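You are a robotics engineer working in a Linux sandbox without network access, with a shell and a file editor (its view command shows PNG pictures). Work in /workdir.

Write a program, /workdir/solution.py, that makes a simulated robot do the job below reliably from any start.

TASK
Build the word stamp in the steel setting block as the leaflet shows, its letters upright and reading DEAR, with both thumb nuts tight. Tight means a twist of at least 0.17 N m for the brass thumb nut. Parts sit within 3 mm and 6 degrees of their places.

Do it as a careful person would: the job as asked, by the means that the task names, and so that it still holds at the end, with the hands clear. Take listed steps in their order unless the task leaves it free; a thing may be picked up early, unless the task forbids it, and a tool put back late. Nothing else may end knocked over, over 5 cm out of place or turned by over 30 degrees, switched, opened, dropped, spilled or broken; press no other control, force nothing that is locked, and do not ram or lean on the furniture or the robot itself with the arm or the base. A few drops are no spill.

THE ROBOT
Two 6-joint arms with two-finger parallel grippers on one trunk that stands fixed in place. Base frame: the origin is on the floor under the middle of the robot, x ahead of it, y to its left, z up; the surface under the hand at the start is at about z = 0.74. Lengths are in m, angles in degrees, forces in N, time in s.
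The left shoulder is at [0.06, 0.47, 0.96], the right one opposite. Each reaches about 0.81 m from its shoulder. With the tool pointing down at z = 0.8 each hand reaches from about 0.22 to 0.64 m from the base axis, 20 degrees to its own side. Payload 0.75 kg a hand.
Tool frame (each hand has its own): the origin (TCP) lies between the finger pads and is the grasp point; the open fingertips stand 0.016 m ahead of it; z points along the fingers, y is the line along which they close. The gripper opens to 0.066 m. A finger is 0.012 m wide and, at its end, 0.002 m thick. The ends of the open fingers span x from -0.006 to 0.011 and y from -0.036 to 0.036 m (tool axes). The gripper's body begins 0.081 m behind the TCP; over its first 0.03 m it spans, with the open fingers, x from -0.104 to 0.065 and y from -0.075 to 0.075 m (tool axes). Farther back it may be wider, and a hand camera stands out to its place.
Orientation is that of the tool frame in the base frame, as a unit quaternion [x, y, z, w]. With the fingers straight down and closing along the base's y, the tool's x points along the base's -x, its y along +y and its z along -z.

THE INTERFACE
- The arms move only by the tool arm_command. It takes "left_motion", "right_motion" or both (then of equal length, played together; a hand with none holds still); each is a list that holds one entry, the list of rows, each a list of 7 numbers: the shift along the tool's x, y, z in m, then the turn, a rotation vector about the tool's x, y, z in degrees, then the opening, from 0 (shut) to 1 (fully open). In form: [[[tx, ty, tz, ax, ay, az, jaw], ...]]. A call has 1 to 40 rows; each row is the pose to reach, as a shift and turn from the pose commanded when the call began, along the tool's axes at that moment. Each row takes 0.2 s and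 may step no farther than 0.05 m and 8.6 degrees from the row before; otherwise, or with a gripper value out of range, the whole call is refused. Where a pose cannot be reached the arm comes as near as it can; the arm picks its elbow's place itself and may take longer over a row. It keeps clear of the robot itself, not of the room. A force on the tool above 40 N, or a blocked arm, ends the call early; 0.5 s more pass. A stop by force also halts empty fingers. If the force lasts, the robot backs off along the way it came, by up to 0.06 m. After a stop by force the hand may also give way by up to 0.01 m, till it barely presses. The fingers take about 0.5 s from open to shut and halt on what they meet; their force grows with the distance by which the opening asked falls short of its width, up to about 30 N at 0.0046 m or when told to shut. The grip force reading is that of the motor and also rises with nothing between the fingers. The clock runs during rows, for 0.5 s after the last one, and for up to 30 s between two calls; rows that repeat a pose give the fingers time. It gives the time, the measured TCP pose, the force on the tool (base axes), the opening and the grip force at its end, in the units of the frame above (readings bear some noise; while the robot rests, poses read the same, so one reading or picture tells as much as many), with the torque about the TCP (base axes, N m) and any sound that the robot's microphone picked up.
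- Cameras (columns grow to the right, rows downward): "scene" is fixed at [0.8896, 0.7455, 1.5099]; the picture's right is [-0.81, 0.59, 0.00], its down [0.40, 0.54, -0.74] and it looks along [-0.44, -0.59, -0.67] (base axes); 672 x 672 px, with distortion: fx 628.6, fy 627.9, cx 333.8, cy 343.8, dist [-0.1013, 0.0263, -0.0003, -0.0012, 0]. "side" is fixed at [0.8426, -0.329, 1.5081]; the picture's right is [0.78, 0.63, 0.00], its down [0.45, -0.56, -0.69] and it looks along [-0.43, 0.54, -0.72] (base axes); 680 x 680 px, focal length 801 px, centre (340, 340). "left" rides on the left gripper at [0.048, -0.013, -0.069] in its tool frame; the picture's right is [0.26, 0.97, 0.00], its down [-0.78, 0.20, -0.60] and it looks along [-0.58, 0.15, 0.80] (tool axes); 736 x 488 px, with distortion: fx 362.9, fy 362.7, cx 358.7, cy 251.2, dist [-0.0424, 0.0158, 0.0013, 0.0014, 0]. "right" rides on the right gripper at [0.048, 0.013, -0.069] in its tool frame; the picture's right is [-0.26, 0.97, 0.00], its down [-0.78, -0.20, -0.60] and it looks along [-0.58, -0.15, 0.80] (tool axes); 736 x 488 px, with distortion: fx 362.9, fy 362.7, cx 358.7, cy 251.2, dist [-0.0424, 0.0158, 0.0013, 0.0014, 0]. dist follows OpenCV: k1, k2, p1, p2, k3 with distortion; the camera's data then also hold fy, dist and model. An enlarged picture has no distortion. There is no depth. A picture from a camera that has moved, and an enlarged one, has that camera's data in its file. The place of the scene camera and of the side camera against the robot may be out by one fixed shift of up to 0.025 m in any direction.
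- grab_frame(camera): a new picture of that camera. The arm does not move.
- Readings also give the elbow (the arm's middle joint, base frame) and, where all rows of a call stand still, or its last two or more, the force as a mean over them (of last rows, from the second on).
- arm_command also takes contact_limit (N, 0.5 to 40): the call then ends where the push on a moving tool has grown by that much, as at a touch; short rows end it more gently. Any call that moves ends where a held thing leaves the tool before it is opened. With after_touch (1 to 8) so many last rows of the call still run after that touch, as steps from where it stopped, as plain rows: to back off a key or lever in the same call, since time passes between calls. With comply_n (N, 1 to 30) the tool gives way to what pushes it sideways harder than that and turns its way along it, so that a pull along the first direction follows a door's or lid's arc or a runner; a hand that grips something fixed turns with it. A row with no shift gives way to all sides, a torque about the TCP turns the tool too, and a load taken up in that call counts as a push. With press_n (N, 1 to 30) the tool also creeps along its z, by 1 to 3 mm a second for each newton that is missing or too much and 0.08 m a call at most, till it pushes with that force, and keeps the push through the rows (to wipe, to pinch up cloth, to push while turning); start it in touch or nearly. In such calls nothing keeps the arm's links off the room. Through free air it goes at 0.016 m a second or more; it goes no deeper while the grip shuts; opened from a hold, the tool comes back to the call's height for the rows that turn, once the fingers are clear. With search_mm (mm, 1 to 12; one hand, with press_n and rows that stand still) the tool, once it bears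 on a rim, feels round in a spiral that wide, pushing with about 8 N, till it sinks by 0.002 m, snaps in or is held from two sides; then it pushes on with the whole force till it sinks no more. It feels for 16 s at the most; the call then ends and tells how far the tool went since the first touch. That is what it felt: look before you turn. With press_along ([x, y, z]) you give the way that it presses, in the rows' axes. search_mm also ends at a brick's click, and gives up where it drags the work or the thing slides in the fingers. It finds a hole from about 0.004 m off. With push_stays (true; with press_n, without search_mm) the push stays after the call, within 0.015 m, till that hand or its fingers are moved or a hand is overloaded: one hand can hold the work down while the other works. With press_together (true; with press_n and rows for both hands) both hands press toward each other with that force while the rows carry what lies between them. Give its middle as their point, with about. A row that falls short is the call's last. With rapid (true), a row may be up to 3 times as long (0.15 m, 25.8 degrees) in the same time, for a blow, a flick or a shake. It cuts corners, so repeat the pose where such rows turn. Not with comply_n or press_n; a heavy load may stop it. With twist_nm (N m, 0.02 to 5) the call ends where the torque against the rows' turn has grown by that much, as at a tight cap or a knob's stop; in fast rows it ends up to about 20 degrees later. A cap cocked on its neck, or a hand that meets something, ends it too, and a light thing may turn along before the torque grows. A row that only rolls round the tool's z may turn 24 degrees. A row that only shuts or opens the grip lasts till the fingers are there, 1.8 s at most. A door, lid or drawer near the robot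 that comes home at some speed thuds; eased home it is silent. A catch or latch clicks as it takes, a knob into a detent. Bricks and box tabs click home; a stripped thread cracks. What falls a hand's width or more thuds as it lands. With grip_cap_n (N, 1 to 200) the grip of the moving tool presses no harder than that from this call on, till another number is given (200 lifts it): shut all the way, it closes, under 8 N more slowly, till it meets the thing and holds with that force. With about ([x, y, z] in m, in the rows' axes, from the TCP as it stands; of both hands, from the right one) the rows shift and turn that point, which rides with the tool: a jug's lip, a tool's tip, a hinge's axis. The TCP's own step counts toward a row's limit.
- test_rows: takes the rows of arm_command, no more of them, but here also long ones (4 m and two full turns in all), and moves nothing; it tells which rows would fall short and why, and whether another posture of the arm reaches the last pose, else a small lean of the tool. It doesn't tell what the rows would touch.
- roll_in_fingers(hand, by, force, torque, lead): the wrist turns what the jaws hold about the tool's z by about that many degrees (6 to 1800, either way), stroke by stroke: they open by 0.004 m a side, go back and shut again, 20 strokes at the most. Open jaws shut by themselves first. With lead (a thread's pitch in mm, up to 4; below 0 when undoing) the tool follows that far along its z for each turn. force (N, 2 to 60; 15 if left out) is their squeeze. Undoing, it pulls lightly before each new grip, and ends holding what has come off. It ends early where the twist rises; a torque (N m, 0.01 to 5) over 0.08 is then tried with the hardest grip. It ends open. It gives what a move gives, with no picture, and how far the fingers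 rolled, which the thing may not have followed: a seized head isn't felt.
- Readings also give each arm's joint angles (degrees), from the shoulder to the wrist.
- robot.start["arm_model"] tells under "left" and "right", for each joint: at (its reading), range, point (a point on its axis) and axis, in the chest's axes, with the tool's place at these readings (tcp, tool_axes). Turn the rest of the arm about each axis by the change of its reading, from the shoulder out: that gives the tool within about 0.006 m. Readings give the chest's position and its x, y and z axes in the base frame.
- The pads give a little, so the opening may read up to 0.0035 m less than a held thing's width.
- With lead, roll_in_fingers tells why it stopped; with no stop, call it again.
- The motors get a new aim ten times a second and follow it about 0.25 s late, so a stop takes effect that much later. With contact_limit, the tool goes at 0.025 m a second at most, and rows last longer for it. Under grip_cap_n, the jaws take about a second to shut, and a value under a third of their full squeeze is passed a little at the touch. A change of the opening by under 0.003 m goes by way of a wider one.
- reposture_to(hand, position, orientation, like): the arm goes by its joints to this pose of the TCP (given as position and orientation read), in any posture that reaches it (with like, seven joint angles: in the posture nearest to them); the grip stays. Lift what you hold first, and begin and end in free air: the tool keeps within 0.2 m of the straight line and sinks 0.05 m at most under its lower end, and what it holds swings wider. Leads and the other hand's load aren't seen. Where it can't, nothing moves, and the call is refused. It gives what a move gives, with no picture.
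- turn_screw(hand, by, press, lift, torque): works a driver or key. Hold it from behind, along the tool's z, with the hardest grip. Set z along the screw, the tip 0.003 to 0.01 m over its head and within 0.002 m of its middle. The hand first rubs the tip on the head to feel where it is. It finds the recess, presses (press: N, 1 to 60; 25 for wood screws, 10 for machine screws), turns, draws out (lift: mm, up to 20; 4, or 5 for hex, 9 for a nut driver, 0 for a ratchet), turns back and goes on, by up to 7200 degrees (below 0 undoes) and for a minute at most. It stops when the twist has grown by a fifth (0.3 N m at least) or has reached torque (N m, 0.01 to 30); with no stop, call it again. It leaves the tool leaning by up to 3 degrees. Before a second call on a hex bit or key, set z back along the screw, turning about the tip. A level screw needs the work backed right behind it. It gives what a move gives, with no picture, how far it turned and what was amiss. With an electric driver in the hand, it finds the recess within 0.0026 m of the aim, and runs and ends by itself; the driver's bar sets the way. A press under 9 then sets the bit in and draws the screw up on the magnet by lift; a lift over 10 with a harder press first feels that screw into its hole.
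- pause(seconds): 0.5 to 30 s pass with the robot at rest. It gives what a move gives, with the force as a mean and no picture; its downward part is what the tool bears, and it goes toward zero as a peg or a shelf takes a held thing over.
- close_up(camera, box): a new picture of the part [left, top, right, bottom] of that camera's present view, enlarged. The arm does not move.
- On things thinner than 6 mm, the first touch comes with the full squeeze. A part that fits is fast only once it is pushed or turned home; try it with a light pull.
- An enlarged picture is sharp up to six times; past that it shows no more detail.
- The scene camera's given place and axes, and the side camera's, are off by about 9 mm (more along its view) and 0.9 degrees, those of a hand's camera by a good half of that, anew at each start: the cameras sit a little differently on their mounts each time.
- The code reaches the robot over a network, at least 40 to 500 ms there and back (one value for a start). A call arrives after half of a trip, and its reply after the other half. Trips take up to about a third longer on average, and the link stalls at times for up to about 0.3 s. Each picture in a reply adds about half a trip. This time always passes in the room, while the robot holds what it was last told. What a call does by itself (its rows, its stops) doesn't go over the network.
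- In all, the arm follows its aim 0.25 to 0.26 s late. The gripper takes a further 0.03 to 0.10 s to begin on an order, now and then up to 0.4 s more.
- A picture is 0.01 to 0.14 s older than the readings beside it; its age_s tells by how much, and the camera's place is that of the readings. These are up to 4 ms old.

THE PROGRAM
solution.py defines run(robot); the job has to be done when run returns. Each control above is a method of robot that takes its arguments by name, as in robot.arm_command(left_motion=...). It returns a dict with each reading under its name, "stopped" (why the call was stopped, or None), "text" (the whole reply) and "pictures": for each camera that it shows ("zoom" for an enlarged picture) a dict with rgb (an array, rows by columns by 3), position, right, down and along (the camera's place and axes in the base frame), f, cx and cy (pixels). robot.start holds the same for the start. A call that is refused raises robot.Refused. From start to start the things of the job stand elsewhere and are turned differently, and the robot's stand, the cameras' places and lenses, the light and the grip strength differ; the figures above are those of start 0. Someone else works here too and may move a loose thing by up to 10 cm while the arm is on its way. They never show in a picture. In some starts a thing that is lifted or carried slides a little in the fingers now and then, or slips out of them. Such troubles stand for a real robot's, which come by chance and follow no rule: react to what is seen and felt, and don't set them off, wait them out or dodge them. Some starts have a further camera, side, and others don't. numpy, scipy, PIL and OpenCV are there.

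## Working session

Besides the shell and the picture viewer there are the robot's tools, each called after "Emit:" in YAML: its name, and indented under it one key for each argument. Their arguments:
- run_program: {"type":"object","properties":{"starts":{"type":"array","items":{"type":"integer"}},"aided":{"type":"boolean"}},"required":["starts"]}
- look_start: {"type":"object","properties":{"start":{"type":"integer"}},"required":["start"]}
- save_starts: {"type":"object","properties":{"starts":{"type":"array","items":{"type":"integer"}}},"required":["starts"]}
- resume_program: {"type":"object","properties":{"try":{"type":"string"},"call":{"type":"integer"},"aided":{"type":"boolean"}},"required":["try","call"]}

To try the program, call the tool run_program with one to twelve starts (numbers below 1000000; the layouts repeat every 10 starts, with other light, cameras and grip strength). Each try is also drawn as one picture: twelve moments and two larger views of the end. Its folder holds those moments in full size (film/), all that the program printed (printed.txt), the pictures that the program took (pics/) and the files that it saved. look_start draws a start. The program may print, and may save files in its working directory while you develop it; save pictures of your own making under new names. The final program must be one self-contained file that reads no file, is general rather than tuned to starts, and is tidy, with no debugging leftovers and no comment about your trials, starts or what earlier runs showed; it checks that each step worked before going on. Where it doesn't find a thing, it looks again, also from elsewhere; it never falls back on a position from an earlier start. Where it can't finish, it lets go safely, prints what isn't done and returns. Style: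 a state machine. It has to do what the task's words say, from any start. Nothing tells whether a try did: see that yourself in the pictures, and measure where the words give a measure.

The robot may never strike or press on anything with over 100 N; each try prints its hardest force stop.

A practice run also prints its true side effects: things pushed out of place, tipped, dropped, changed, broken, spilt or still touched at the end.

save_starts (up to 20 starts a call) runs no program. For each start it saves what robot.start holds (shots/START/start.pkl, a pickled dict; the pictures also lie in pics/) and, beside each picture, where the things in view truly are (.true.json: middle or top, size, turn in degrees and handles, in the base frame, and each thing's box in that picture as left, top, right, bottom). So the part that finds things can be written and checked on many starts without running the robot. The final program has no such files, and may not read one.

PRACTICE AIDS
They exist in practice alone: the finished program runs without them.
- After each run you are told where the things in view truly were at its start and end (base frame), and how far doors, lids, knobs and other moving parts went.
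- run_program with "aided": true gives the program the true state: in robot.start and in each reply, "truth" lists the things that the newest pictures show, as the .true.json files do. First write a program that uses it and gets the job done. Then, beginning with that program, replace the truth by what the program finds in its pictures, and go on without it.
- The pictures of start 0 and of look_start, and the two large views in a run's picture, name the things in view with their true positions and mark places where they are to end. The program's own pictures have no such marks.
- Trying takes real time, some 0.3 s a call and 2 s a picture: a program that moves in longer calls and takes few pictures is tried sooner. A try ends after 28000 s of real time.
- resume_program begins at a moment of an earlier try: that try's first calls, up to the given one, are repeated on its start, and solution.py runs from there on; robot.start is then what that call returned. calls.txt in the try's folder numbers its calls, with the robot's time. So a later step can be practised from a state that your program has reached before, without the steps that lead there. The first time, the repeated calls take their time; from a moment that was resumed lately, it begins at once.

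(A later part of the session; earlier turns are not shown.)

View /workdir/view/208_a.png

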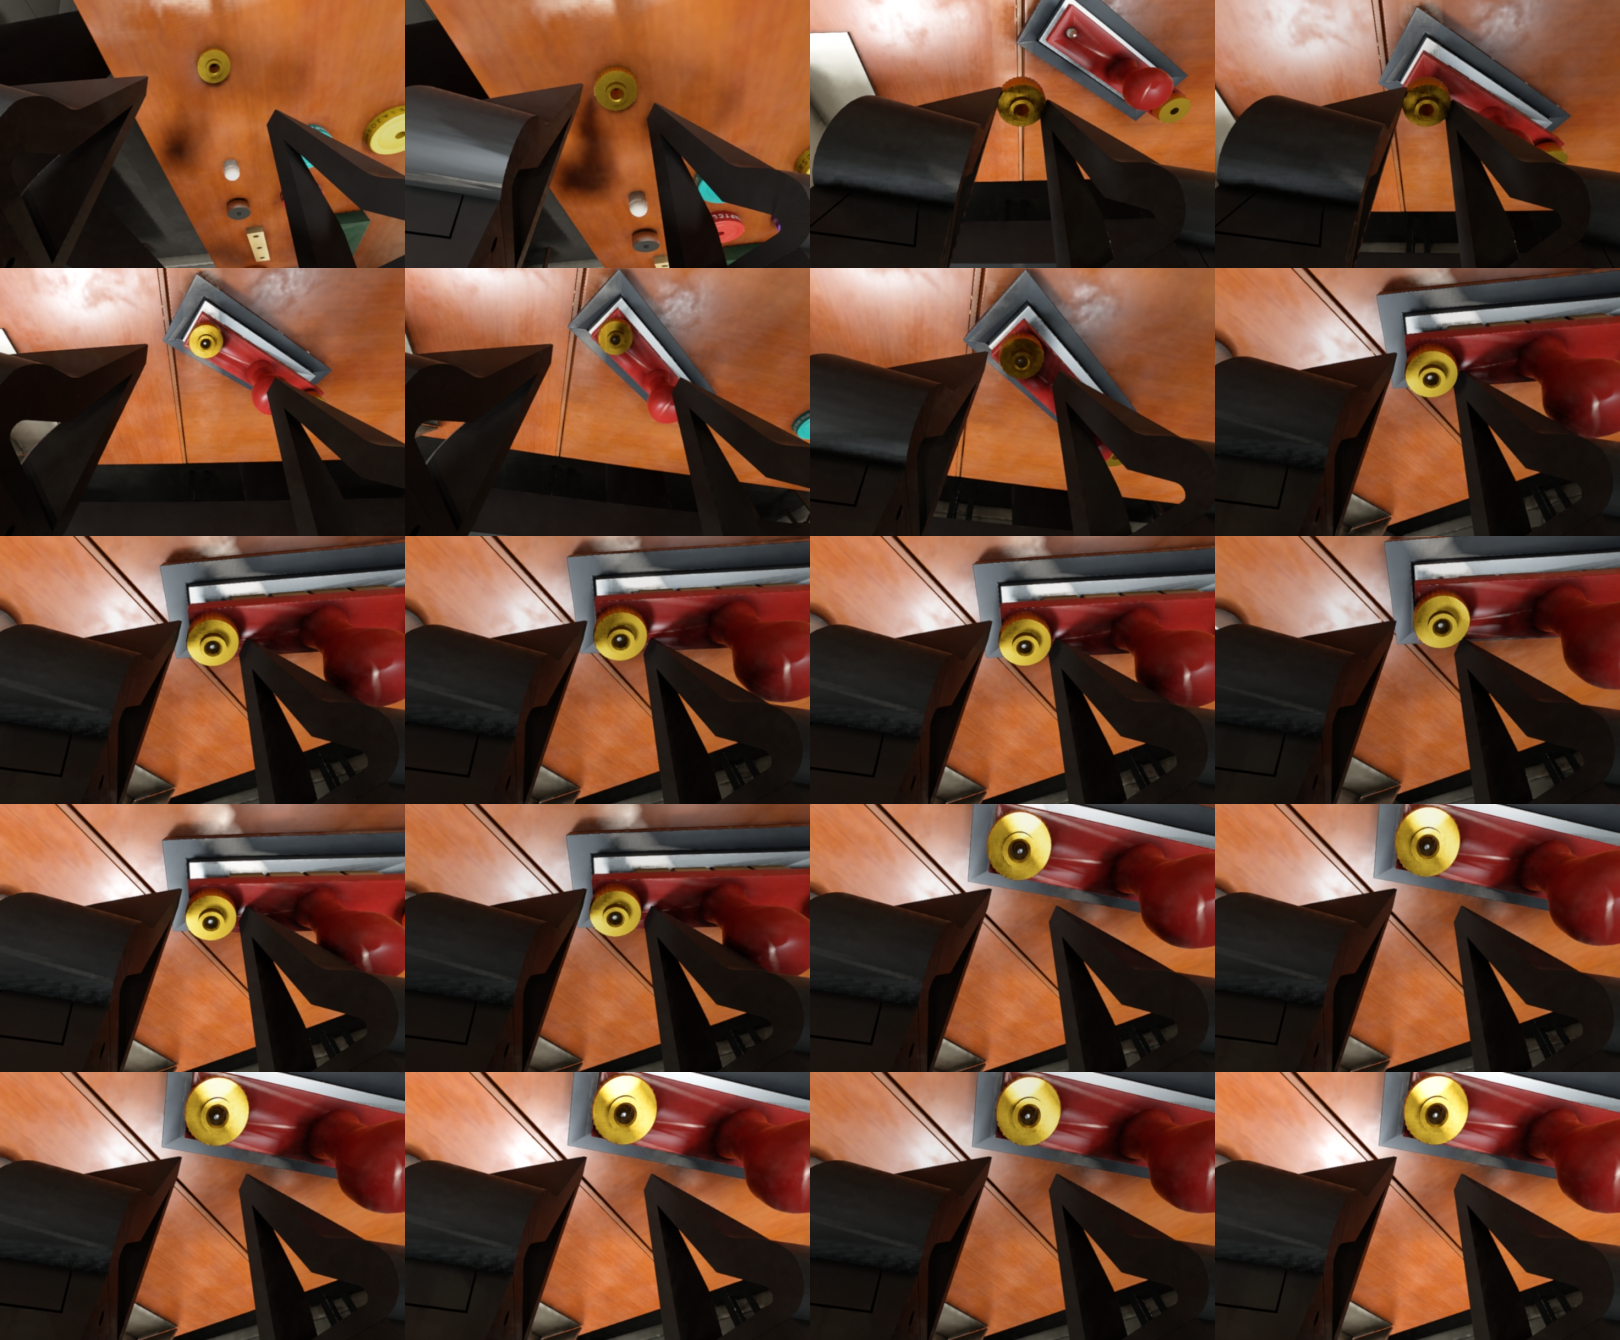

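View /workdir/view/208_b.png

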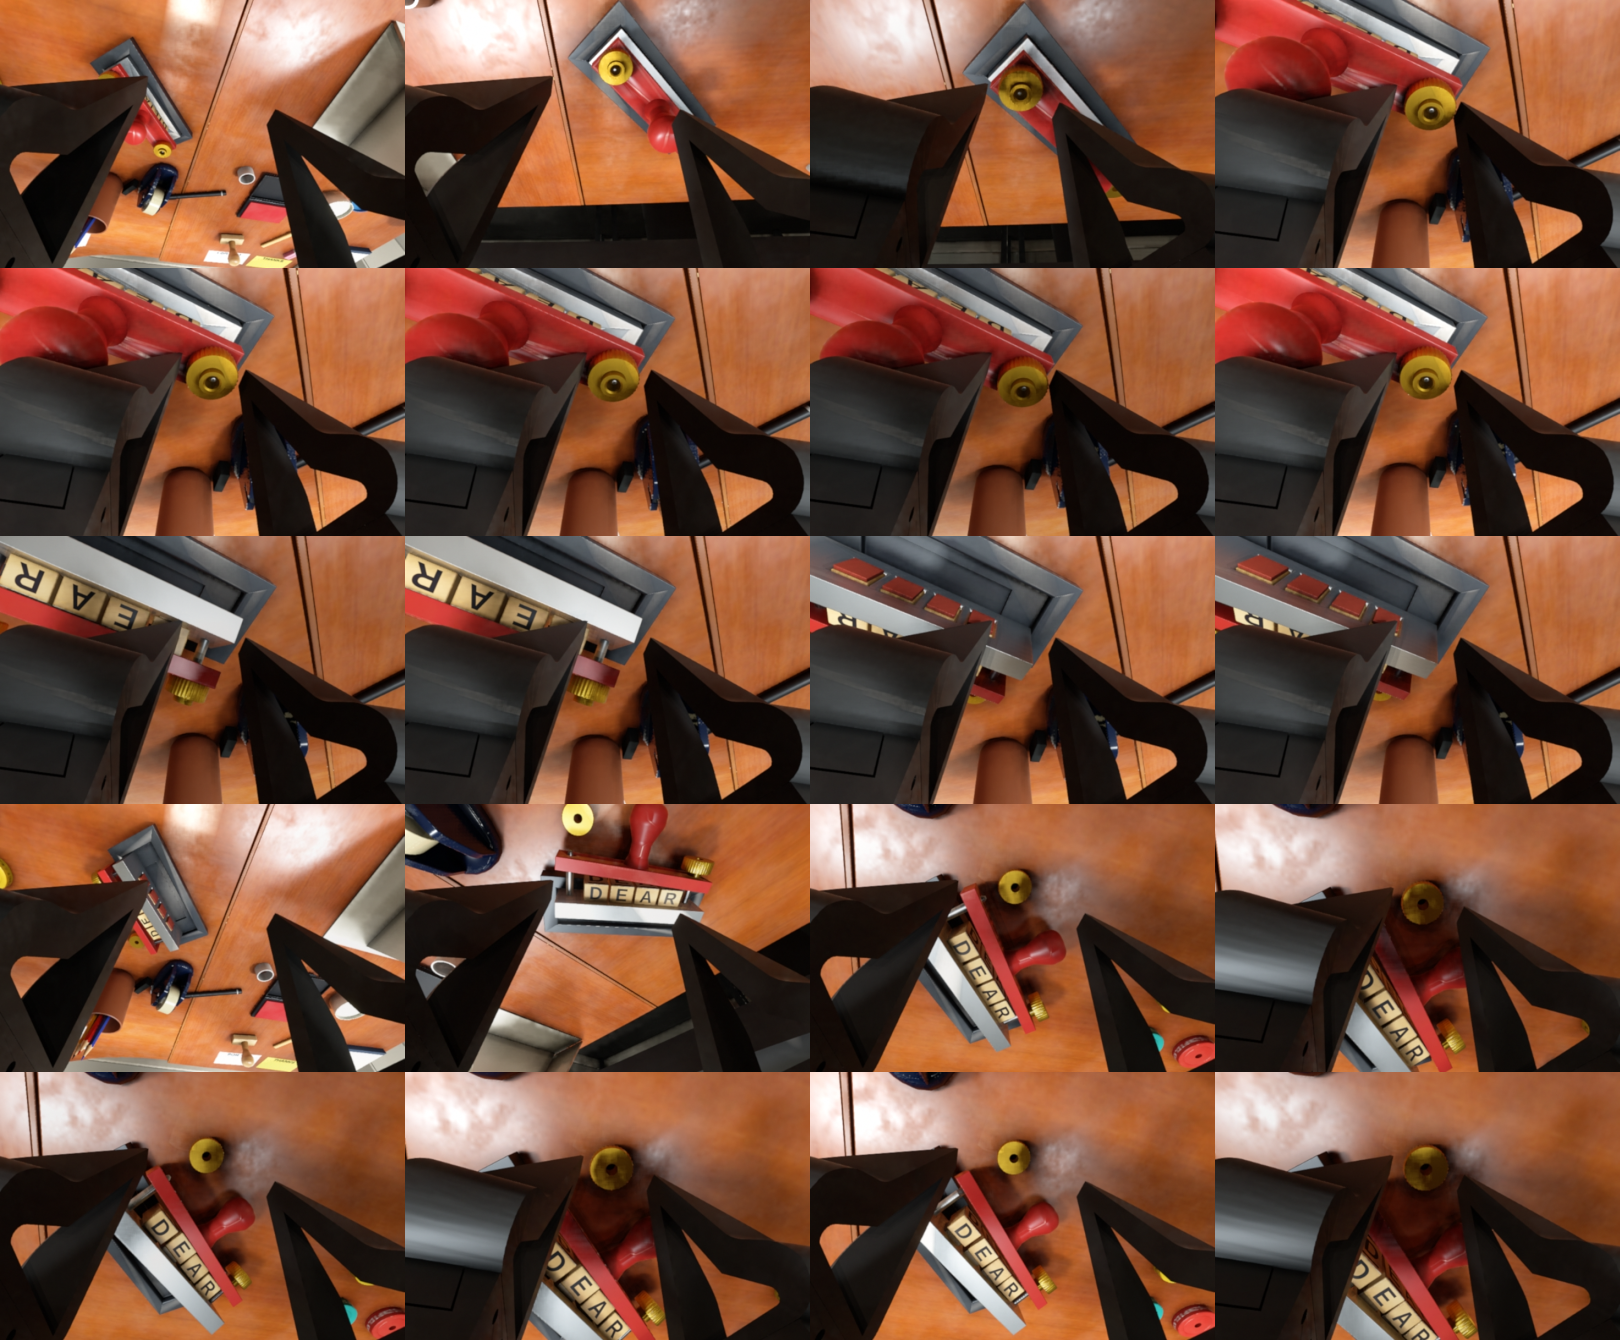

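```bash
cd /workdir && cat src/d_parts.py
```

```text
# ---------------------------------------------------------------- the parts (mm)

WORD = 'DEAR'
PITCH, STUD_X = 21.5, 54.0
POCKET_FLOOR, FRAME_TOP, STUD_TIP = 10.0, 13.9, 50.0
LETTER_NECK, LETTER_TOP, PLATE_TOP, NUT_TOP = 17.0, 31.0, 9.7, 14.0
LETTER_SEAT = FRAME_TOP - LETTER_NECK
PLATE_SEAT = LETTER_SEAT + LETTER_TOP
NUT_SEAT = PLATE_SEAT + PLATE_TOP
NUT_WIDTH, THREAD_PITCH, THREAD_LENGTH = 25.0, 1.0, 6.0
FINGERTIP = 16.0
LEANS = (0, -10, 10, -20, 20, -30, 30, -40, 40)
FOOT_BAR = [(-6.7, -10.1), (6.7, -10.1), (6.7, -8.55), (-6.7, -8.55)]
GLYPHS = {
    'D': [[(-5.3, 7.8), (-5.3, -5.2), (0.8, -5.2), (2.6, -4.8), (4.2, -3.9), (5.9, -1.7), (6.4, 0.6), (6.2, 3.4),
           (5.0, 5.7), (3.8, 6.8), (1.9, 7.5), (-0.6, 7.8)],
          [(-2.6, 5.8), (-0.1, 5.8), (2.3, 5.0), (3.4, 3.7), (3.8, 1.3), (3.4, -1.0), (1.5, -2.9), (-0.7, -3.2),
           (-2.6, -3.2)]],
    'E': [[(-4.9, 7.8), (-4.9, -5.2), (5.9, -5.2), (5.9, -3.2), (-2.2, -3.2), (-2.2, 0.4), (4.9, 0.4), (4.9, 2.4),
           (-2.2, 2.4), (-2.2, 5.8), (5.5, 5.8), (5.5, 7.8)]],
    'A': [[(-1.5, 7.7), (-6.3, -5.3), (-3.6, -5.3), (-2.4, -2.0), (2.6, -2.0), (3.8, -5.3), (6.5, -5.3), (1.7, 7.7)],
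          [(0.1, 5.7), (2.0, 0.0), (-1.8, 0.0)]],
    'R': [[(-5.7, 7.7), (-5.7, -5.3), (-3.0, -5.3), (-3.0, -0.4), (0.3, -0.4), (3.4, -5.3), (6.3, -5.3), (2.9, 0.1),
           (4.9, 1.3), (5.7, 2.7), (5.7, 4.6), (5.0, 6.2), (4.0, 7.0), (2.0, 7.7)],
          [(-3.0, 5.6), (1.9, 5.5), (2.9, 4.5), (2.9, 2.9), (1.7, 1.8), (-3.0, 1.8)]],
}


class Look:
    """How to find one sort of part in one posture, and what room it takes.

    face: the height of its top face; spots: points on the part, by default on that face; paint(colours, which):
    whether the colours at those spots that show suit it; period: the turn after which it looks the same;
    grain (mm) and yaw_step: how finely to scan; faintest: the least answer of a scan that is followed up;
    hue(colours): which colours may be its own, for a part that is sought by them; shiny: whether glare may whiten it.
    """

    def __init__(self, shape, face, spots, paint, period, grain, yaw_step, faintest, hue=None, shiny=False):
        self.yaws, self.surest, self.apart = np.arange(0, period, yaw_step), 0.5, 0.012
        self.shape, self.face, self.paint, self.hue, self.shiny = shape, face, paint, hue, shiny
        self.spots = np.array([(*spot, face)[:3] for spot in spots]) * MM
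        self.period, self.grain, self.yaw_step, self.faintest = period, grain, yaw_step, faintest
        self.scan = scan_colours if hue else scan_edges
        self.corners = np.vstack([solid.points for solid in shape.solids])
        self.size = np.ptp(self.corners[:, :2], axis=0).max()
        self.bulk, self.berth = shape.solids, 0.0


def grey(colours, _):
    return np.median(np.ptp(colours, axis=1) / (colours.max(axis=1) + 25)) < 0.3


def reddish(colours):
    r, g, b = np.moveaxis(colours, -1, 0) + 5
    return (r > 1.3 * g) & (g - b < 0.15 * (r - b))


def red(colours, _):
    return reddish(colours).mean() > 0.6


def yellowish(colours):
    r, g, b = np.moveaxis(colours, -1, 0) + 5
    return (g - b > 0.55 * (r - b)) & (g < 1.12 * r) & (b < 0.92 * g)


def brass(colours, _):
    _, g, b = colours.T + 5
    inked = np.mean(g < 0.6 * np.percentile(g, 75)) > 0.1 and np.median(b / g) > 0.7
    return not inked and yellowish(colours).mean() > 0.6


def wall(axis, length, top, bevel, *faces):
    """A wall along axis between two faces (place, inward), whose inward faces are bevelled at the top."""
    section = [(at - inward * back, z) for at, inward in faces for back, z in ((0, 0), (0, top - 1.3), (bevel, top))]
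    return hull([(end, across, z) if axis == 'x' else (across, end, z)
                 for across, z in section for end in (-length / 2, length / 2)])


def block_look():
    lines = (rectangle(160, 62, 16) + rectangle(160, 62, 2.7) + uprights(160, 62, 2.7, 16) + rectangle(133.8, 41.4, 16)
             + rectangle(130.8, 38.8, POCKET_FLOOR) + rectangle(86, 22.8, POCKET_FLOOR))
    solids = [box(-80, 80, -31, 31, 0, POCKET_FLOOR)]
    for end in (-1, 1):
        solids += [wall('x', 160, 16, 1.3, (31 * end, 0), (19.4 * end, -end)),
                   wall('y', 62, 16, 1.5, (80 * end, 0), (65.4 * end, -end))]
    spots = itertools.product(range(-70, 71, 14), (-26, 26))
    return Look(Shape(lines, solids=solids), 16, spots, grey, 180, 2.5, 3, 0.13)


def frame_look():
    lines = rectangle(130, 38, FRAME_TOP) + rectangle(130, 38, 0) + uprights(130, 38, 0, FRAME_TOP)
    for slot in range(4):
        lines += rectangle(16.9, 18.7, FRAME_TOP - 1.3, (slot - 1.5) * PITCH)
    studs = (-STUD_X, STUD_X)
    solids = [wall('y', 38, FRAME_TOP, 0.9, (x - 2.3, -1), (x + 2.3, 1)) for x in (-PITCH, 0, PITCH)]
    for end in (-1, 1):
        solids += [wall('x', 130, FRAME_TOP, 0.9, (19 * end, 0), (9.35 * end, -end)),
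                   wall('y', 38, FRAME_TOP, 0.9, (65 * end, 0), (40.7 * end, -end)),
                   drum(STUD_X * end, (0, 3), (45, 3), (STUD_TIP, 1.2))]
    shape = Shape(lines, rods=[(x, 3, 16, 44) for x in studs], solids=solids)
    return Look(shape, FRAME_TOP, itertools.product(range(-60, 61, 12), (-15, 15)), grey, 180, 2.0, 3, 0.13)


def letter_look(letter):
    lines = (rectangle(19.6, 24, LETTER_TOP) + rectangle(20, 24, LETTER_NECK) + uprights(20, 24, LETTER_NECK, 30)
             + rectangle(16, 17.8, 2.3) + uprights(16, 17.8, 2.3, LETTER_NECK))
    strokes = GLYPHS[letter] + [FOOT_BAR]
    for stroke in strokes:
        lines += outline(stroke, LETTER_TOP)
    spots = list(itertools.product(np.arange(-8, 8.1, 1), np.arange(-10.3, 10, 1)))
    inked = np.array([sum(cv2.pointPolygonTest(np.float32(s), p, False) > 0 for s in strokes) % 2 for p in spots])

    def printed(colours, which):
        light = colours.mean(axis=1)
        return light.std() > 8 and inked[which].std() > 0 and np.corrcoef(light, inked[which])[0, 1] < -0.72

    solids = [box(-10, 10, -12, 12, LETTER_NECK, LETTER_TOP), box(-8, 8, -8.9, 8.9, 0, LETTER_NECK)]
    return Look(Shape(lines, solids=solids), LETTER_TOP, spots, printed, 360, 1.0, 12, 0.15)


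def handle_look():
    lines = rectangle(130, 28, PLATE_TOP) + rectangle(130, 28, 0) + uprights(130, 28, 0, PLATE_TOP)
    knob = drum(0, *[(43.8 + 13.2 * np.sin(a), 13.2 * np.cos(a)) for a in np.radians([-70, -35, 0, 35, 70])])
    shape = Shape(lines, rings=[(x, PLATE_TOP, 3.3) for x in (-STUD_X, STUD_X)], balls=[(43.8, 13.2)],
                  solids=[box(-65, 65, -14, 14, 0, PLATE_TOP), drum(0, (0, 10), (35, 8)), knob])
    return Look(shape, PLATE_TOP, itertools.product(range(-60, 61, 12), (-10, 10)), red, 180, 2.0, 3, 0.13)


def toppled_handle_look(upright):
    spots = [(x, -23.6, 28) for x in range(-60, 61, 12)] + [(x, y, 24) for x in (-5, 0, 5) for y in (10, 18)]
    return Look(Toppled(upright.shape, 91.3, 28.5, 13.5), 28, spots, red, 360, 8, 20, 0.04, reddish)


def nut_look():
    shape = Shape(rings=[(0, NUT_TOP, 11.95), (0, NUT_TOP, 3.35), (0, 4, 12.4)], rods=[(0, 12.5, 5, 13)],
                  solids=[drum(0, (4, 12.3), (NUT_TOP, 12.0))])
    spots = [(r * np.cos(a), r * np.sin(a)) for r in (6, 9.5) for a in np.radians(np.arange(0, 360, 30))]
    return Look(shape, NUT_TOP, spots, brass, 1, 1.0, 1, 0.2, shiny=True)


def toppled_nut_looks():
    """The nut on its rim and upside down, where the boss under its wheel shows."""
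    shape = Shape(rings=[(0, NUT_TOP - 0.3, 12.3), (0, NUT_TOP, 3.35), (0, 4.3, 12.3), (0, 0, 5.9), (0, 0, 3.35)],
                  rods=[(0, 12.5, 5, 13), (0, 6, 0.5, 3.5)],
                  solids=[drum(0, (4, 12.5), (NUT_TOP, 12.5)), drum(0, (0, 6), (4, 6))])
    rim = [(12.5 * np.sin(a), y, 12.5 + 12.5 * np.cos(a)) for a in np.radians(range(-45, 46, 10)) for y in (-3, 0, 3)]
    spots = [(r * np.cos(a), r * np.sin(a), z) for r, z in ((5.9, 11.3), (7.2, 10), (10, 10))
             for a in np.radians(np.arange(0, 360, 30))]

    def bossed(colours, which):
        """Unless it is seen from right above, the boss shows a dark flank."""
        flank, wheel = np.split(colours, [which[:12].sum()])
        return len(flank) > 2 and len(wheel) > 5 and brass(wheel, which) and (
            which[12:].all() or np.median(flank[:, 1]) < 0.85 * np.median(wheel[:, 1]))

    return (Look(Toppled(shape, 90, 9, 12.5), 25, rim, brass, 360, 2.5, 45, 0.15, yellowish),
            Look(Toppled(shape, 180, 9, 5), 10, spots, bossed, 1, 2.5, 1, 0.15, yellowish, shiny=True))


def leaflet_look():
    ends = (-200, 200)
    lines = rectangle(400, 194, 4) + [((x, -97, 4), (x, 54.6, 265)) for x in ends]
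    board = hull([(x, y + back, z) for x in ends for y, z in ((-97, 4), (54.6, 265)) for back in (0, 2)])
    props = hull([(x, y, z) for x in (-135, 135) for y, z in ((-94, 4), (85, 4), (25, 205))])
    spots = itertools.product((-190, -175, -160, 160, 175, 190), range(-80, 90, 20))
    look = Look(Shape(lines, solids=[board, props, box(-200, 200, -97, 97, 0, 4)]), 4, spots, grey, 360, 4, 3, 0.05)
    look.yaws, look.surest, look.apart, look.berth = np.arange(-120, -59, 3), 0.75, 0.03, 4 * MM
    look.bulk = [hull([(x, y, z) for x in ends for y, z in ((-99, 0), (97, 0), (97, 4), (55, 266))])]
    return look


def fingers_shape(opening):
    """The two fingers in the tool frame at this opening (m)."""
    lines, solids = [], []
    for sign in (-1, 1):
        def at(x, y, z):
            return x, sign * (opening / MM / 2 - 0.15 + y), z

        front, outer, back = at(9, 0, 16), at(9, 1.7, 16), at(-0.9, 0, 16)
        lines += [(front, outer), (front, back), (outer, at(17.5, 18.1, -24)), (back, at(-14.5, 3.7, -24))]
        waist = [at(x, y, -34) for x in (19.6, -18) for y in (4.6, 22.3)]
        root = [at(x, y, z) for x in (29, -27) for y in (6, 27) for z in (-47, -62)]
        solids += [hull([front, outer, back, at(-0.9, 1.7, 16)] + waist), hull(waist + root)]
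    return Shape(lines, solids=solids)


class Hold:
    """A way to grip a part: the fingertips reach deep mm past the point at, with this turn and lean.

    That point lies aside mm along the tool's x, where the pads are. Only a final hold will do for
    putting the part into its seat. A part that is set down is let go in the pose tipped on its spot.
    """

    def __init__(self, at, deep, yaw, lean, width, cost=0.0, final=True, aside=1.2):
        self.tool = (shift(*np.multiply(at, MM)) @ turn('z', yaw) @ turn('y', 180 + lean)
                     @ shift(-aside * MM, 0, (deep - FINGERTIP) * MM))
        self.width, self.cost, self.final, self.tipped = width * MM, cost, final, np.eye(4)


def righting_holds(look, at, deep, width, ways, spins=(0,)):
    """Holds across x that tip a toppled part till it settles into its next better posture.

    Each way is the lean to take it with, the angle to tip it by, and a cost.
    """
    holds = []
    for (lean, angle, cost), sign, spin in itertools.product(ways, (1, -1), spins):
        hold = Hold(at, deep, spin + 90 * sign, lean * sign, width, cost, final=False, aside=4.0)
        tipped = turn('x', angle) @ turn('z', -spin) @ shift(*np.multiply(at, -MM))
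        hold.tipped = shift(z=-apply(tipped, look.corners)[:, 2].min()) @ tipped
        holds.append(hold)
    return holds


def fetching_holds(at, deep, width, yaws):
    """Holds that only bring a part from where it can't be taken properly to where it can."""
    return [Hold(at, deep, yaw, lean, width, 10.0, final=False, aside=4.0) for yaw in yaws for lean in LEANS]


class Part:
    """A thing of the job.

    mouth: how far (mm) over its seat it first meets what it goes into; play: how loosely it sits there;
    toppled: its look and holds in the postures that it may fall into, the better ones first.
    """

    def __init__(self, name, look, holds=(), mouth=0.0, play=None, toppled=()):
        self.name, self.mouth, self.play = name, mouth * MM, play
        self.postures = [(look, holds), *toppled]
        self.assume(0)

    def assume(self, posture):
        self.posture = posture
        self.look, self.holds = self.postures[posture]

    def __repr__(self):
        return self.name


def make_frame():
    holds = [Hold((x, 0, 10), 2.5, yaw, lean, 38, abs(x) / 25)
             for x in (0, -20, 20) for yaw in (0, 180) for lean in LEANS]
    # Where it lies right beside something, it is taken by its free wall, with one finger in a window.
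    holds += [Hold((x, y, 10), 2.0, yaw, lean, 9.65, 10.0 + abs(lean) / 10, aside=3.7)
              for x in (-PITCH / 2, PITCH / 2) for y in (-14.2, 14.2) for yaw in (0, 180) for lean in LEANS[:5]]
    return Part('frame', frame_look(), holds, 16 - POCKET_FLOOR, spread((0.25, 0.25, 0.1), (0.1, 0.05, 0.2)))


def make_handle():
    look = handle_look()
    holds = [Hold((x, 0, 6), 3.5, yaw, lean, 28) for x, yaw in ((-18, 0), (18, 180)) for lean in LEANS]
    holds += fetching_holds((0, 0, 43.8), 5.5, 26.4, range(0, 360, 90))
    side, knob = toppled_handle_look(look), ((0, 15.3, 13.2), 5.5, 26.4)
    ways = [(lean, angle, (90 - angle) / 8) for lean in (10, 20, 30, 40) for angle in (70, 80, 88)]
    on_side = righting_holds(side, *knob, ways) + fetching_holds(*knob, (90, 270))
    for x in (-26, 26):
        on_side += fetching_holds((x, -23.6, 20), 8.0, PLATE_TOP, (0, 180))
    return Part('handle', look, holds, STUD_TIP - PLATE_SEAT, spread((0.2, 0.2, 0.15), (0.15, 0.1, 0.2)),
                [(side, on_side)])


def make_nuts():
    look, (rim, inverted), yaws = nut_look(), toppled_nut_looks(), range(0, 360, 30)
    # The first lean brings the wrist's middle over the stud, so that screwing moves the wrist's joints alone.
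    holds = [Hold((0, 0, 10), 5.3, yaw, lean, NUT_WIDTH, final=abs(lean) < 2, aside=4.0)
             for yaw in yaws for lean in (-1.07, -12, 12, -22, 22, -32, 32, -40, 40)]
    wheel = (0, 0, 12.5), 5.0, NUT_WIDTH
    ways = [(lean, angle, (65 - angle) / 25) for lean in (0, 10, 20, 30, 40) for angle in (40, 50, 65)]
    on_rim = (righting_holds(rim, *wheel, ways) + fetching_holds(*wheel, (90, 270))
              + fetching_holds((0, -2, 13), 5.0, NUT_TOP, (0, 180)))
    wheel = (0, 0, 7.5), 2.5, NUT_WIDTH
    ways = [(38, 80, 0.0), (42, 80, 0.0), (42, 86, 0.0)]
    upside_down = righting_holds(inverted, *wheel, ways, yaws) + fetching_holds(*wheel, yaws)
    return [Part(name + ' nut', look, holds, STUD_TIP - NUT_SEAT, spread((0.15, 0.15, 0.4), 0.5),
                 [(rim, on_rim), (inverted, upside_down)]) for name in ('first', 'second')]


def make_parts():
    """The block, the frame, the handle, the letters in their order, the two nuts and the leaflet."""
    letter_holds = [Hold((0, 0, 24), 4.5, yaw, lean, 20 if yaw % 180 else 24, final=not yaw % 180, aside=3.2)
                    for yaw in (0, 90, 180, 270) for lean in LEANS + (-35, 35, -45, 45)]
    letters = [Part('letter ' + letter, letter_look(letter), letter_holds, FRAME_TOP - LETTER_SEAT,
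                    spread((0.3, 0.3, 0.15), (0.5, 0.5, 1.5))) for letter in WORD]
    return [Part('setting block', block_look()), make_frame(), make_handle(), *letters, *make_nuts(),
            Part('leaflet', leaflet_look())]
```

```bash
cd /workdir && cat src/e_belief.py src/f_eyes.py
```

```text
# ---------------------------------------------------------------- what is known

TABLE_Z = 0.74
TABLE = 'table'
JOINT_DOUBT = np.array([0.7, 0.6, 0.6, 3.0, 3.0, 4.5])
STAND_DOUBT = spread((5, 5, 3), (0.35, 0.35, 0))
MOUNT_DOUBT, WANDER = spread(5, 0.45), spread(0.5, 0.12)
ON_TABLE, PERCHED = spread((40, 40, 0.1), (0.1, 0.1, 20)), spread((40, 40, 6), (12, 12, 20))


class Belief:
    """A Kalman filter over the arms' stands and joint offsets, the hand cameras' mounts and the parts' poses.

    Each arm also has a small pose error, its wander, that fades as the arm moves on. A part rests on
    the table, on another part or in a hand (named by its side), and its pose is kept relative to that.
    """

    def __init__(self, parts):
        keys = list(itertools.product(SIDES, ('stand', 'joints', 'mount', 'wander'))) + [TABLE] + list(parts)
        self.slot = {key: slice(6 * i, 6 * i + 6) for i, key in enumerate(keys)}
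        self.x = np.zeros(6 * len(keys))
        self.cov = np.zeros((len(self.x), len(self.x)))
        self.support, self.base, self.joints = {}, {}, {}
        self.reset(TABLE, spread((0, 0, 2), 0))
        for side in SIDES:
            self.reset((side, 'stand'), STAND_DOUBT)
            self.reset((side, 'joints'), np.diag(np.radians(JOINT_DOUBT) ** 2))
            self.reset((side, 'wander'), WANDER)

    def copy(self):
        twin = copy.copy(self)
        for name in ('x', 'cov', 'support', 'base', 'joints'):
            setattr(twin, name, getattr(self, name).copy())
        return twin

    def reset(self, key, cov):
        slot = self.slot[key]
        self.x[slot] = self.cov[slot] = self.cov[:, slot] = 0
        self.cov[slot, slot] = cov

    def loosen(self, key, cov):
        self.cov[self.slot[key], self.slot[key]] += cov

    def seat(self, part, support, place, cov):
        """From now on the part rests on support, at place in its frame."""
        self.support[part], self.base[part] = support, place
        self.reset(part, cov)

    def forget(self, part):
        self.support.pop(part, None)

    def knows(self, part):
        return part == TABLE or part in SIDES or (part in self.support and self.knows(self.support[part]))

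    def stack(self, part):
        """The part and all that it rests on, from the table up."""
        return self.stack(self.support[part]) + [part] if part in self.support else []

    def nudge(self, part, place, cov):
        """The part has been moved to this pose in the base frame, give or take cov."""
        self.base[part] = inv(self.place(self.support[part])) @ place @ inv(pose_of(self.x[self.slot[part]]))
        self.loosen(part, cov)

    def arm_at(self, side, q):
        """Takes note of an arm's joint readings."""
        if side in self.joints:
            way = step_of(inv(tool_at(SIDES[side], self.joints[side])) @ tool_at(SIDES[side], q))
            kept = np.exp(-(np.linalg.norm(way[:3]) + 0.1 * np.linalg.norm(way[3:])) / 0.15)
            slot = self.slot[side, 'wander']
            self.x[slot] *= kept
            self.cov[slot] *= kept
            self.cov[:, slot] *= kept
            self.cov[slot, slot] += WANDER * (1 - kept ** 2)
        self.joints[side] = q

    def stand(self, side):
        shoulder = shift(*shoulder_of(SIDES[side]))
        return shoulder @ pose_of(self.x[self.slot[side, 'stand']]) @ inv(shoulder)

    def tool(self, side, q):
        """Where the tool truly is at joint readings q."""
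        tool = self.stand(side) @ tool_at(SIDES[side], q + np.degrees(self.x[self.slot[side, 'joints']]))
        wander = self.x[self.slot[side, 'wander']]
        return pose(rotation(wander[3:]) @ tool[:3, :3], tool[:3, 3] + wander[:3])

    def readings_for(self, side, tool):
        """The joint readings at which the tool truly has this pose."""
        wander = self.x[self.slot[side, 'wander']]
        plain = inv(self.stand(side)) @ pose(rotation(-wander[3:]) @ tool[:3, :3], tool[:3, 3] - wander[:3])
        return joints_for(SIDES[side], plain) - np.degrees(self.x[self.slot[side, 'joints']])

    def locate(self, key):
        """The pose in the base frame of a hand, a camera, the table or a part, and its rates by the state."""
        if key in SIDES:
            place = self.tool(key, self.joints[key])
            rates, carry = np.zeros((6, len(self.x))), adjoint(shift(*place[:3, 3]))
            true_q = self.joints[key] + np.degrees(self.x[self.slot[key, 'joints']])
            rates[:, self.slot[key, 'stand']] = adjoint(shift(*shoulder_of(SIDES[key])))
            rates[:, self.slot[key, 'joints']] = carry @ jacobian(SIDES[key], true_q)
            rates[:, self.slot[key, 'wander']] = carry
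            return place, rates
        if key == TABLE:
            under, rates = shift(z=TABLE_Z), np.zeros((6, len(self.x)))
        else:
            under, rates = self.locate(self.support[key])
            under = under @ self.base[key]
        step = self.x[self.slot[key]]
        rates[:, self.slot[key]] = adjoint(under @ shift(*step[:3]))
        return under @ pose_of(step), rates

    def place(self, key):
        return self.locate(key)[0]

    def between(self, a, b):
        """The pose of b in the frame of a, and the rates of its small moves in its own frame."""
        (first, first_rates), (second, second_rates) = self.locate(a), self.locate(b)
        return inv(first) @ second, adjoint(inv(second)) @ (second_rates - first_rates)

    def expect(self, a, b):
        place, rates = self.between(a, b)
        return place, rates @ self.cov @ rates.T

    def learn(self, camera, key, sight, size):
        """Takes in a sight of a thing of this size; tells how surprising it was (chi squared)."""
        eye = inv(sight.place)[:3, 3]
        floor = spread(0.1, np.degrees(0.2 * MM / size))
        floor[:3, :3] += np.outer(eye, eye) * (0.12 * MM / size) ** 2
        soften = np.linalg.inv(np.eye(6) + sight.info @ floor)
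        info, pull = soften @ sight.info, soften @ sight.pull
        prior = self.x.copy()
        for _ in range(4):
            place, rates = self.between(camera, key)
            off = step_of(inv(sight.place) @ place) + rates @ (prior - self.x)
            cov = rates @ self.cov @ rates.T
            share = np.linalg.inv(np.eye(6) + info @ cov)
            ask = share @ (pull - info @ off)
            self.x = prior + self.cov @ rates.T @ ask
        gain = self.cov @ rates.T
        self.cov = self.cov - gain @ share @ info @ gain.T
        self.cov = (self.cov + self.cov.T) / 2
        return ask @ (cov + np.linalg.inv(info + np.eye(6))) @ ask


# ---------------------------------------------------------------- looking

ZONE = (0.22, 0.6), (-0.3, 0.42)
CELL = 2 * MM


def around(at, radius):
    return (at[0] - radius, at[0] + radius), (at[1] - radius, at[1] + radius)


class Eyes:
    """Reads the hand cameras' pictures into the belief."""

    def __init__(self, parts):
        self.parts = parts
        self.belief = Belief(parts)
        self.picture = self.side = self.camera = self.fingers = None
        xs, ys = np.meshgrid(*(np.arange(low, high, CELL) for low, high in ZONE))
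        self.cells = np.dstack([xs, ys, np.full(xs.shape, TABLE_Z)])
        self.bare = np.zeros(self.cells.shape[:2], bool)
        self.decoys = []

    def show(self, side, picture, q, opening):
        """Makes this picture, taken at joint readings q, the one that is looked at."""
        self.picture, self.side, self.camera = picture, side, (side, 'mount')
        self.fingers = fingers_shape(opening)
        self.belief.arm_at(side, q)
        if self.camera not in self.belief.support:
            self.belief.seat(self.camera, side, inv(tool_at(SIDES[side], q)) @ picture.given, MOUNT_DOUBT)

    def screens(self, belief, but=()):
        """What may hide edges in the picture: the fingers and the known parts."""
        back = inv(belief.place(self.camera))
        bodies = [(self.fingers.solids, back @ belief.place(self.side), 0.8 * MM)]
        return bodies + [(part.look.shape.solids, back @ belief.place(part), 0.5 * MM)
                         for part in self.parts if part not in but and belief.knows(part)]

    def riders(self, part):
        """The part and all that rests on it."""
        return [part] + [other for other in self.parts if part in self.belief.stack(other)[:-1]]

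    def gauge_fingers(self):
        """Finds the empty fingers in the picture, which tells how the camera sits on the hand."""
        place, cov = self.belief.expect(self.camera, self.side)
        cov = cov + spread(0.3, 0.1)
        sight = Sight(self.picture, self.fingers, place, cov, hunt(self.picture, self.fingers, place, cov, []), [])
        if sight.score < 0.5:
            return False
        self.belief.learn(self.camera, self.side, sight, 0.05)
        return True

    def sight(self, belief, part, slack, pinned=False, least=0.3):
        """The part as seen near where the belief has it, give or take slack; None if it isn't there."""
        place, cov = belief.expect(self.camera, part)
        cov = cov + slack + spread(0.2, 0.2)
        cloud = cov
        if pinned:
            ray = unit(inv(place)[:3, 3])
            pin = np.diag([0, 0, 0, 0, 0, np.radians(part.look.yaw_step) ** -2])
            pin[:3, :3] = (np.eye(3) - np.outer(ray, ray)) / (1.2 * part.look.grain * MM) ** 2
            cloud = np.linalg.inv(np.linalg.inv(cov) + pin)
        shape, others = part.look.shape, self.screens(belief, [part])
        sight = Sight(self.picture, shape, place, cov, hunt(self.picture, shape, place, cloud, others), others)
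        if not pinned:
            unmoved = Sight(self.picture, shape, place, cov, place, others)
            if unmoved.score + unmoved.weakest / 2 + 0.1 > sight.score + sight.weakest / 2:
                sight = unmoved
        if sight.score < part.look.surest or self.share(belief, part, sight.place) < least:
            return None
        if belief.support[part] in SIDES:
            return sight
        # A long part that has moved lengthwise still shows its long edges in their places, but no others.
        moved = np.abs(step_of(inv(place) @ sight.place))
        still = not pinned and moved[:2].max() < 1.5 * MM and np.degrees(moved[5]) < 1.5
        if sight.weakest < (0.45 if still else 0.62) * sight.score:
            return None
        plain = not pinned and (sight.score > 0.8 or not (slack.any() or belief.support[part] == TABLE))
        return sight if plain or self.painted(part.look, sight.place, others, not pinned) else None

    def share(self, belief, part, place):
        """How much of a part shows at this pose in the picture, leaving aside what it carries."""
        edges = Edges(self.picture, part.look.shape, place, self.screens(belief, self.riders(part)), 1)
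        return edges.count / max(edges.possible, 1)

    def painted(self, look, place, others, expected=False):
        """Whether the colours at this pose suit a part; where it is expected, glare will do as well."""
        spots = apply(place, look.spots)
        pixels = self.picture.pixels(spots)
        which = self.picture.inside(pixels) & unhidden(spots, others + [(look.shape.solids, place, -0.3 * MM)])
        if which.mean() <= 0.15:
            return False
        colours = self.picture.sample(pixels[which][None])[0]
        return look.paint(colours, which) or (expected and look.shiny and np.mean(colours.min(axis=1) > 200) > 0.3)

    def agrees(self, part, sight):
        """Takes in a sight if it suits the belief; tells whether it did."""
        draft = self.belief.copy()
        suits = draft.learn(self.camera, part, sight, part.look.size) < 20
        if suits:
            self.belief = draft
        return suits

    def confirm(self, part, least=0.3):
        """Whether the part shows where it is believed to be, which sharpens the belief."""
        sight = self.sight(self.belief, part, spread(0, 0), least=least)
        return bool(sight) and self.agrees(part, sight)

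    def track(self, part, slack, least=0.3):
        """Updates a part that may have moved by about slack; tells whether it was seen."""
        sight = self.sight(self.belief, part, slack, least=least)
        if not sight or self.agrees(part, sight):
            return bool(sight)
        if sight.weakest < 0.6 and self.belief.support[part] == TABLE:
            return False
        self.belief.loosen(part, slack)
        self.belief.learn(self.camera, part, sight, part.look.size)
        return True

    def in_view(self, part):
        """Whether most of the part would show in the picture, were it where it is believed to be."""
        return self.share(self.belief, part, self.belief.between(self.camera, part)[0]) > 0.6

    def doubt(self, part, side, tool):
        """How roughly (m) one picture from this tool pose would place a part that stands level."""
        back = inv(tool @ self.belief.between(side, (side, 'mount'))[0])
        bodies = [(self.fingers.solids, back @ tool, 2 * MM)]
        for other in self.parts:
            if other is not part and self.belief.knows(other):
                held = self.belief.support[other] == side
                place = tool @ self.belief.between(side, other)[0] if held else self.belief.place(other)
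                bodies.append((other.look.shape.solids, back @ place, 2 * MM))
        place = back @ self.belief.place(part)
        edges = Edges(self.picture, part.look.shape, place, bodies, 1)
        if edges.count < 8:
            return np.inf
        rates = edges.rates(place)[0][:, [0, 1, 5]] / (1, 1, 0.06)
        hidden = max(0.0, 0.25 - edges.count / edges.possible)
        return np.sqrt(np.trace(np.linalg.inv(rates.T @ rates + np.eye(3)))) + 0.01 * hidden

    def fits(self, part, bounds, tries, height, prior):
        """The places where a part may be in its present posture, each as (rank, posture, belief, sight)."""
        camera, table = self.belief.place(self.camera), self.belief.place(TABLE)
        others, level = self.screens(self.belief, self.riders(part)), inv(camera) @ table @ shift(z=height)
        for guess in part.look.scan(self.picture, part.look, level, bounds, others, tries):
            draft = self.belief.copy()
            draft.seat(part, TABLE, inv(table) @ camera @ self.same_way(part, guess), prior)
            sight = not self.taken(draft, part) and self.sight(draft, part, spread(0, 0), pinned=True)
            if sight and sight.score > 0.62 and sight.weakest > 0.75 * (len(self.riders(part)) > 1):
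                yield sight.weakest * sight.extent ** 0.3, part.posture, draft, sight

    def find(self, part, bounds, tries=3, height=0.0, prior=ON_TABLE, any_posture=False):
        """Seeks a part at this height over the table, within bounds (x and y ranges); tells whether it was seen."""
        found = [(0.0, part.posture, None, None)]
        for posture in range(len(part.postures)) if any_posture else [part.posture]:
            part.assume(posture)
            found += self.fits(part, bounds, tries, height, prior)
        _, posture, draft, sight = max(found, key=lambda each: each[0])
        part.assume(posture)
        if sight and not (self.belief.support.get(part) == TABLE and self.agrees(part, sight)):
            draft.learn(self.camera, part, sight, part.look.size)
            self.belief = draft
        return bool(sight)

    def find_at(self, part, support, place, prior):
        """Seeks a part near this place on a support; tells whether it was seen."""
        draft = self.belief.copy()
        draft.seat(part, support, place, prior)
        sight = self.sight(draft, part, spread(0, 0), least=0.5)
        if sight and sight.score > 0.7 and self.painted(part.look, sight.place, self.screens(draft, [part])):
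            draft.learn(self.camera, part, sight, part.look.size)
            self.belief = draft
        return self.belief is draft

    def taken(self, draft, part):
        """Whether another part, or a thing that was mistaken for one, stands where the draft has this one."""
        core = apply(draft.place(part), (0, 0, 7 * MM))
        return any(np.linalg.norm(core[:2] - at) < 0.02 for at in self.decoys) or any(
            solid.distance(apply(inv(draft.place(other)), core)) < 4 * MM
            for other in self.parts if other not in self.riders(part) and draft.knows(other)
            for solid in other.look.bulk)

    def same_way(self, part, place):
        """Of the poses in the picture at which a part looks as at place, the one nearest to its believed turn."""
        if not self.belief.knows(part):
            return place
        turned = yaw_of(inv(place) @ self.belief.between(self.camera, part)[0])
        return place @ turn('z', turned - wrap(turned, part.look.period))

    def map_table(self):
        """Notes which of the table's cells in view are bare: of even colour, or taken only by the job's parts."""
        points = apply(inv(self.belief.place(self.camera)), self.cells)
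        pixels, ranges = self.picture.pixels(points), np.linalg.norm(points, axis=2)
        seen = self.picture.inside(pixels, 6) & (points[..., 2] > 0.5 * ranges)
        fingers, *parts = [(solids, place, 5 * MM) for solids, place, _ in self.screens(self.belief, self.parts[-1:])]
        seen[seen] = unhidden(points[seen], [fingers])
        if seen.any():
            blur = 0.6 * CELL * self.picture.f[0] / np.median(ranges[seen])
            flat = self.picture.sample(pixels, cv2.GaussianBlur(self.picture.rgb, (0, 0), blur))
            light, dark = cv2.dilate(flat, None), cv2.erode(flat, None)
            even = (light - dark).max(axis=2) < 0.18 * (25 + light.max(axis=2))
            self.bare[seen] = even[seen] | ~unhidden(points[seen], parts)

    def space(self):
        """How far each cell is from the nearest one that isn't bare, leaving aside mere specks of shade or glare."""
        _, labels, sizes, _ = cv2.connectedComponentsWithStats(np.uint8(~self.bare))
        bare = self.bare | (sizes[labels, cv2.CC_STAT_AREA] < 30)
        return cv2.distanceTransform(np.pad(np.uint8(bare), 1), cv2.DIST_L2, 5)[1:-1, 1:-1] * CELL

    def at_cells(self, grid, points):
        """The values of a grid over the table's cells under these points."""
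        columns, rows = np.rint((points[:, :2] - self.cells[0, 0, :2]) / CELL).astype(int).T
        return grid[rows.clip(0, len(grid) - 1), columns.clip(0, grid.shape[1] - 1)]
```

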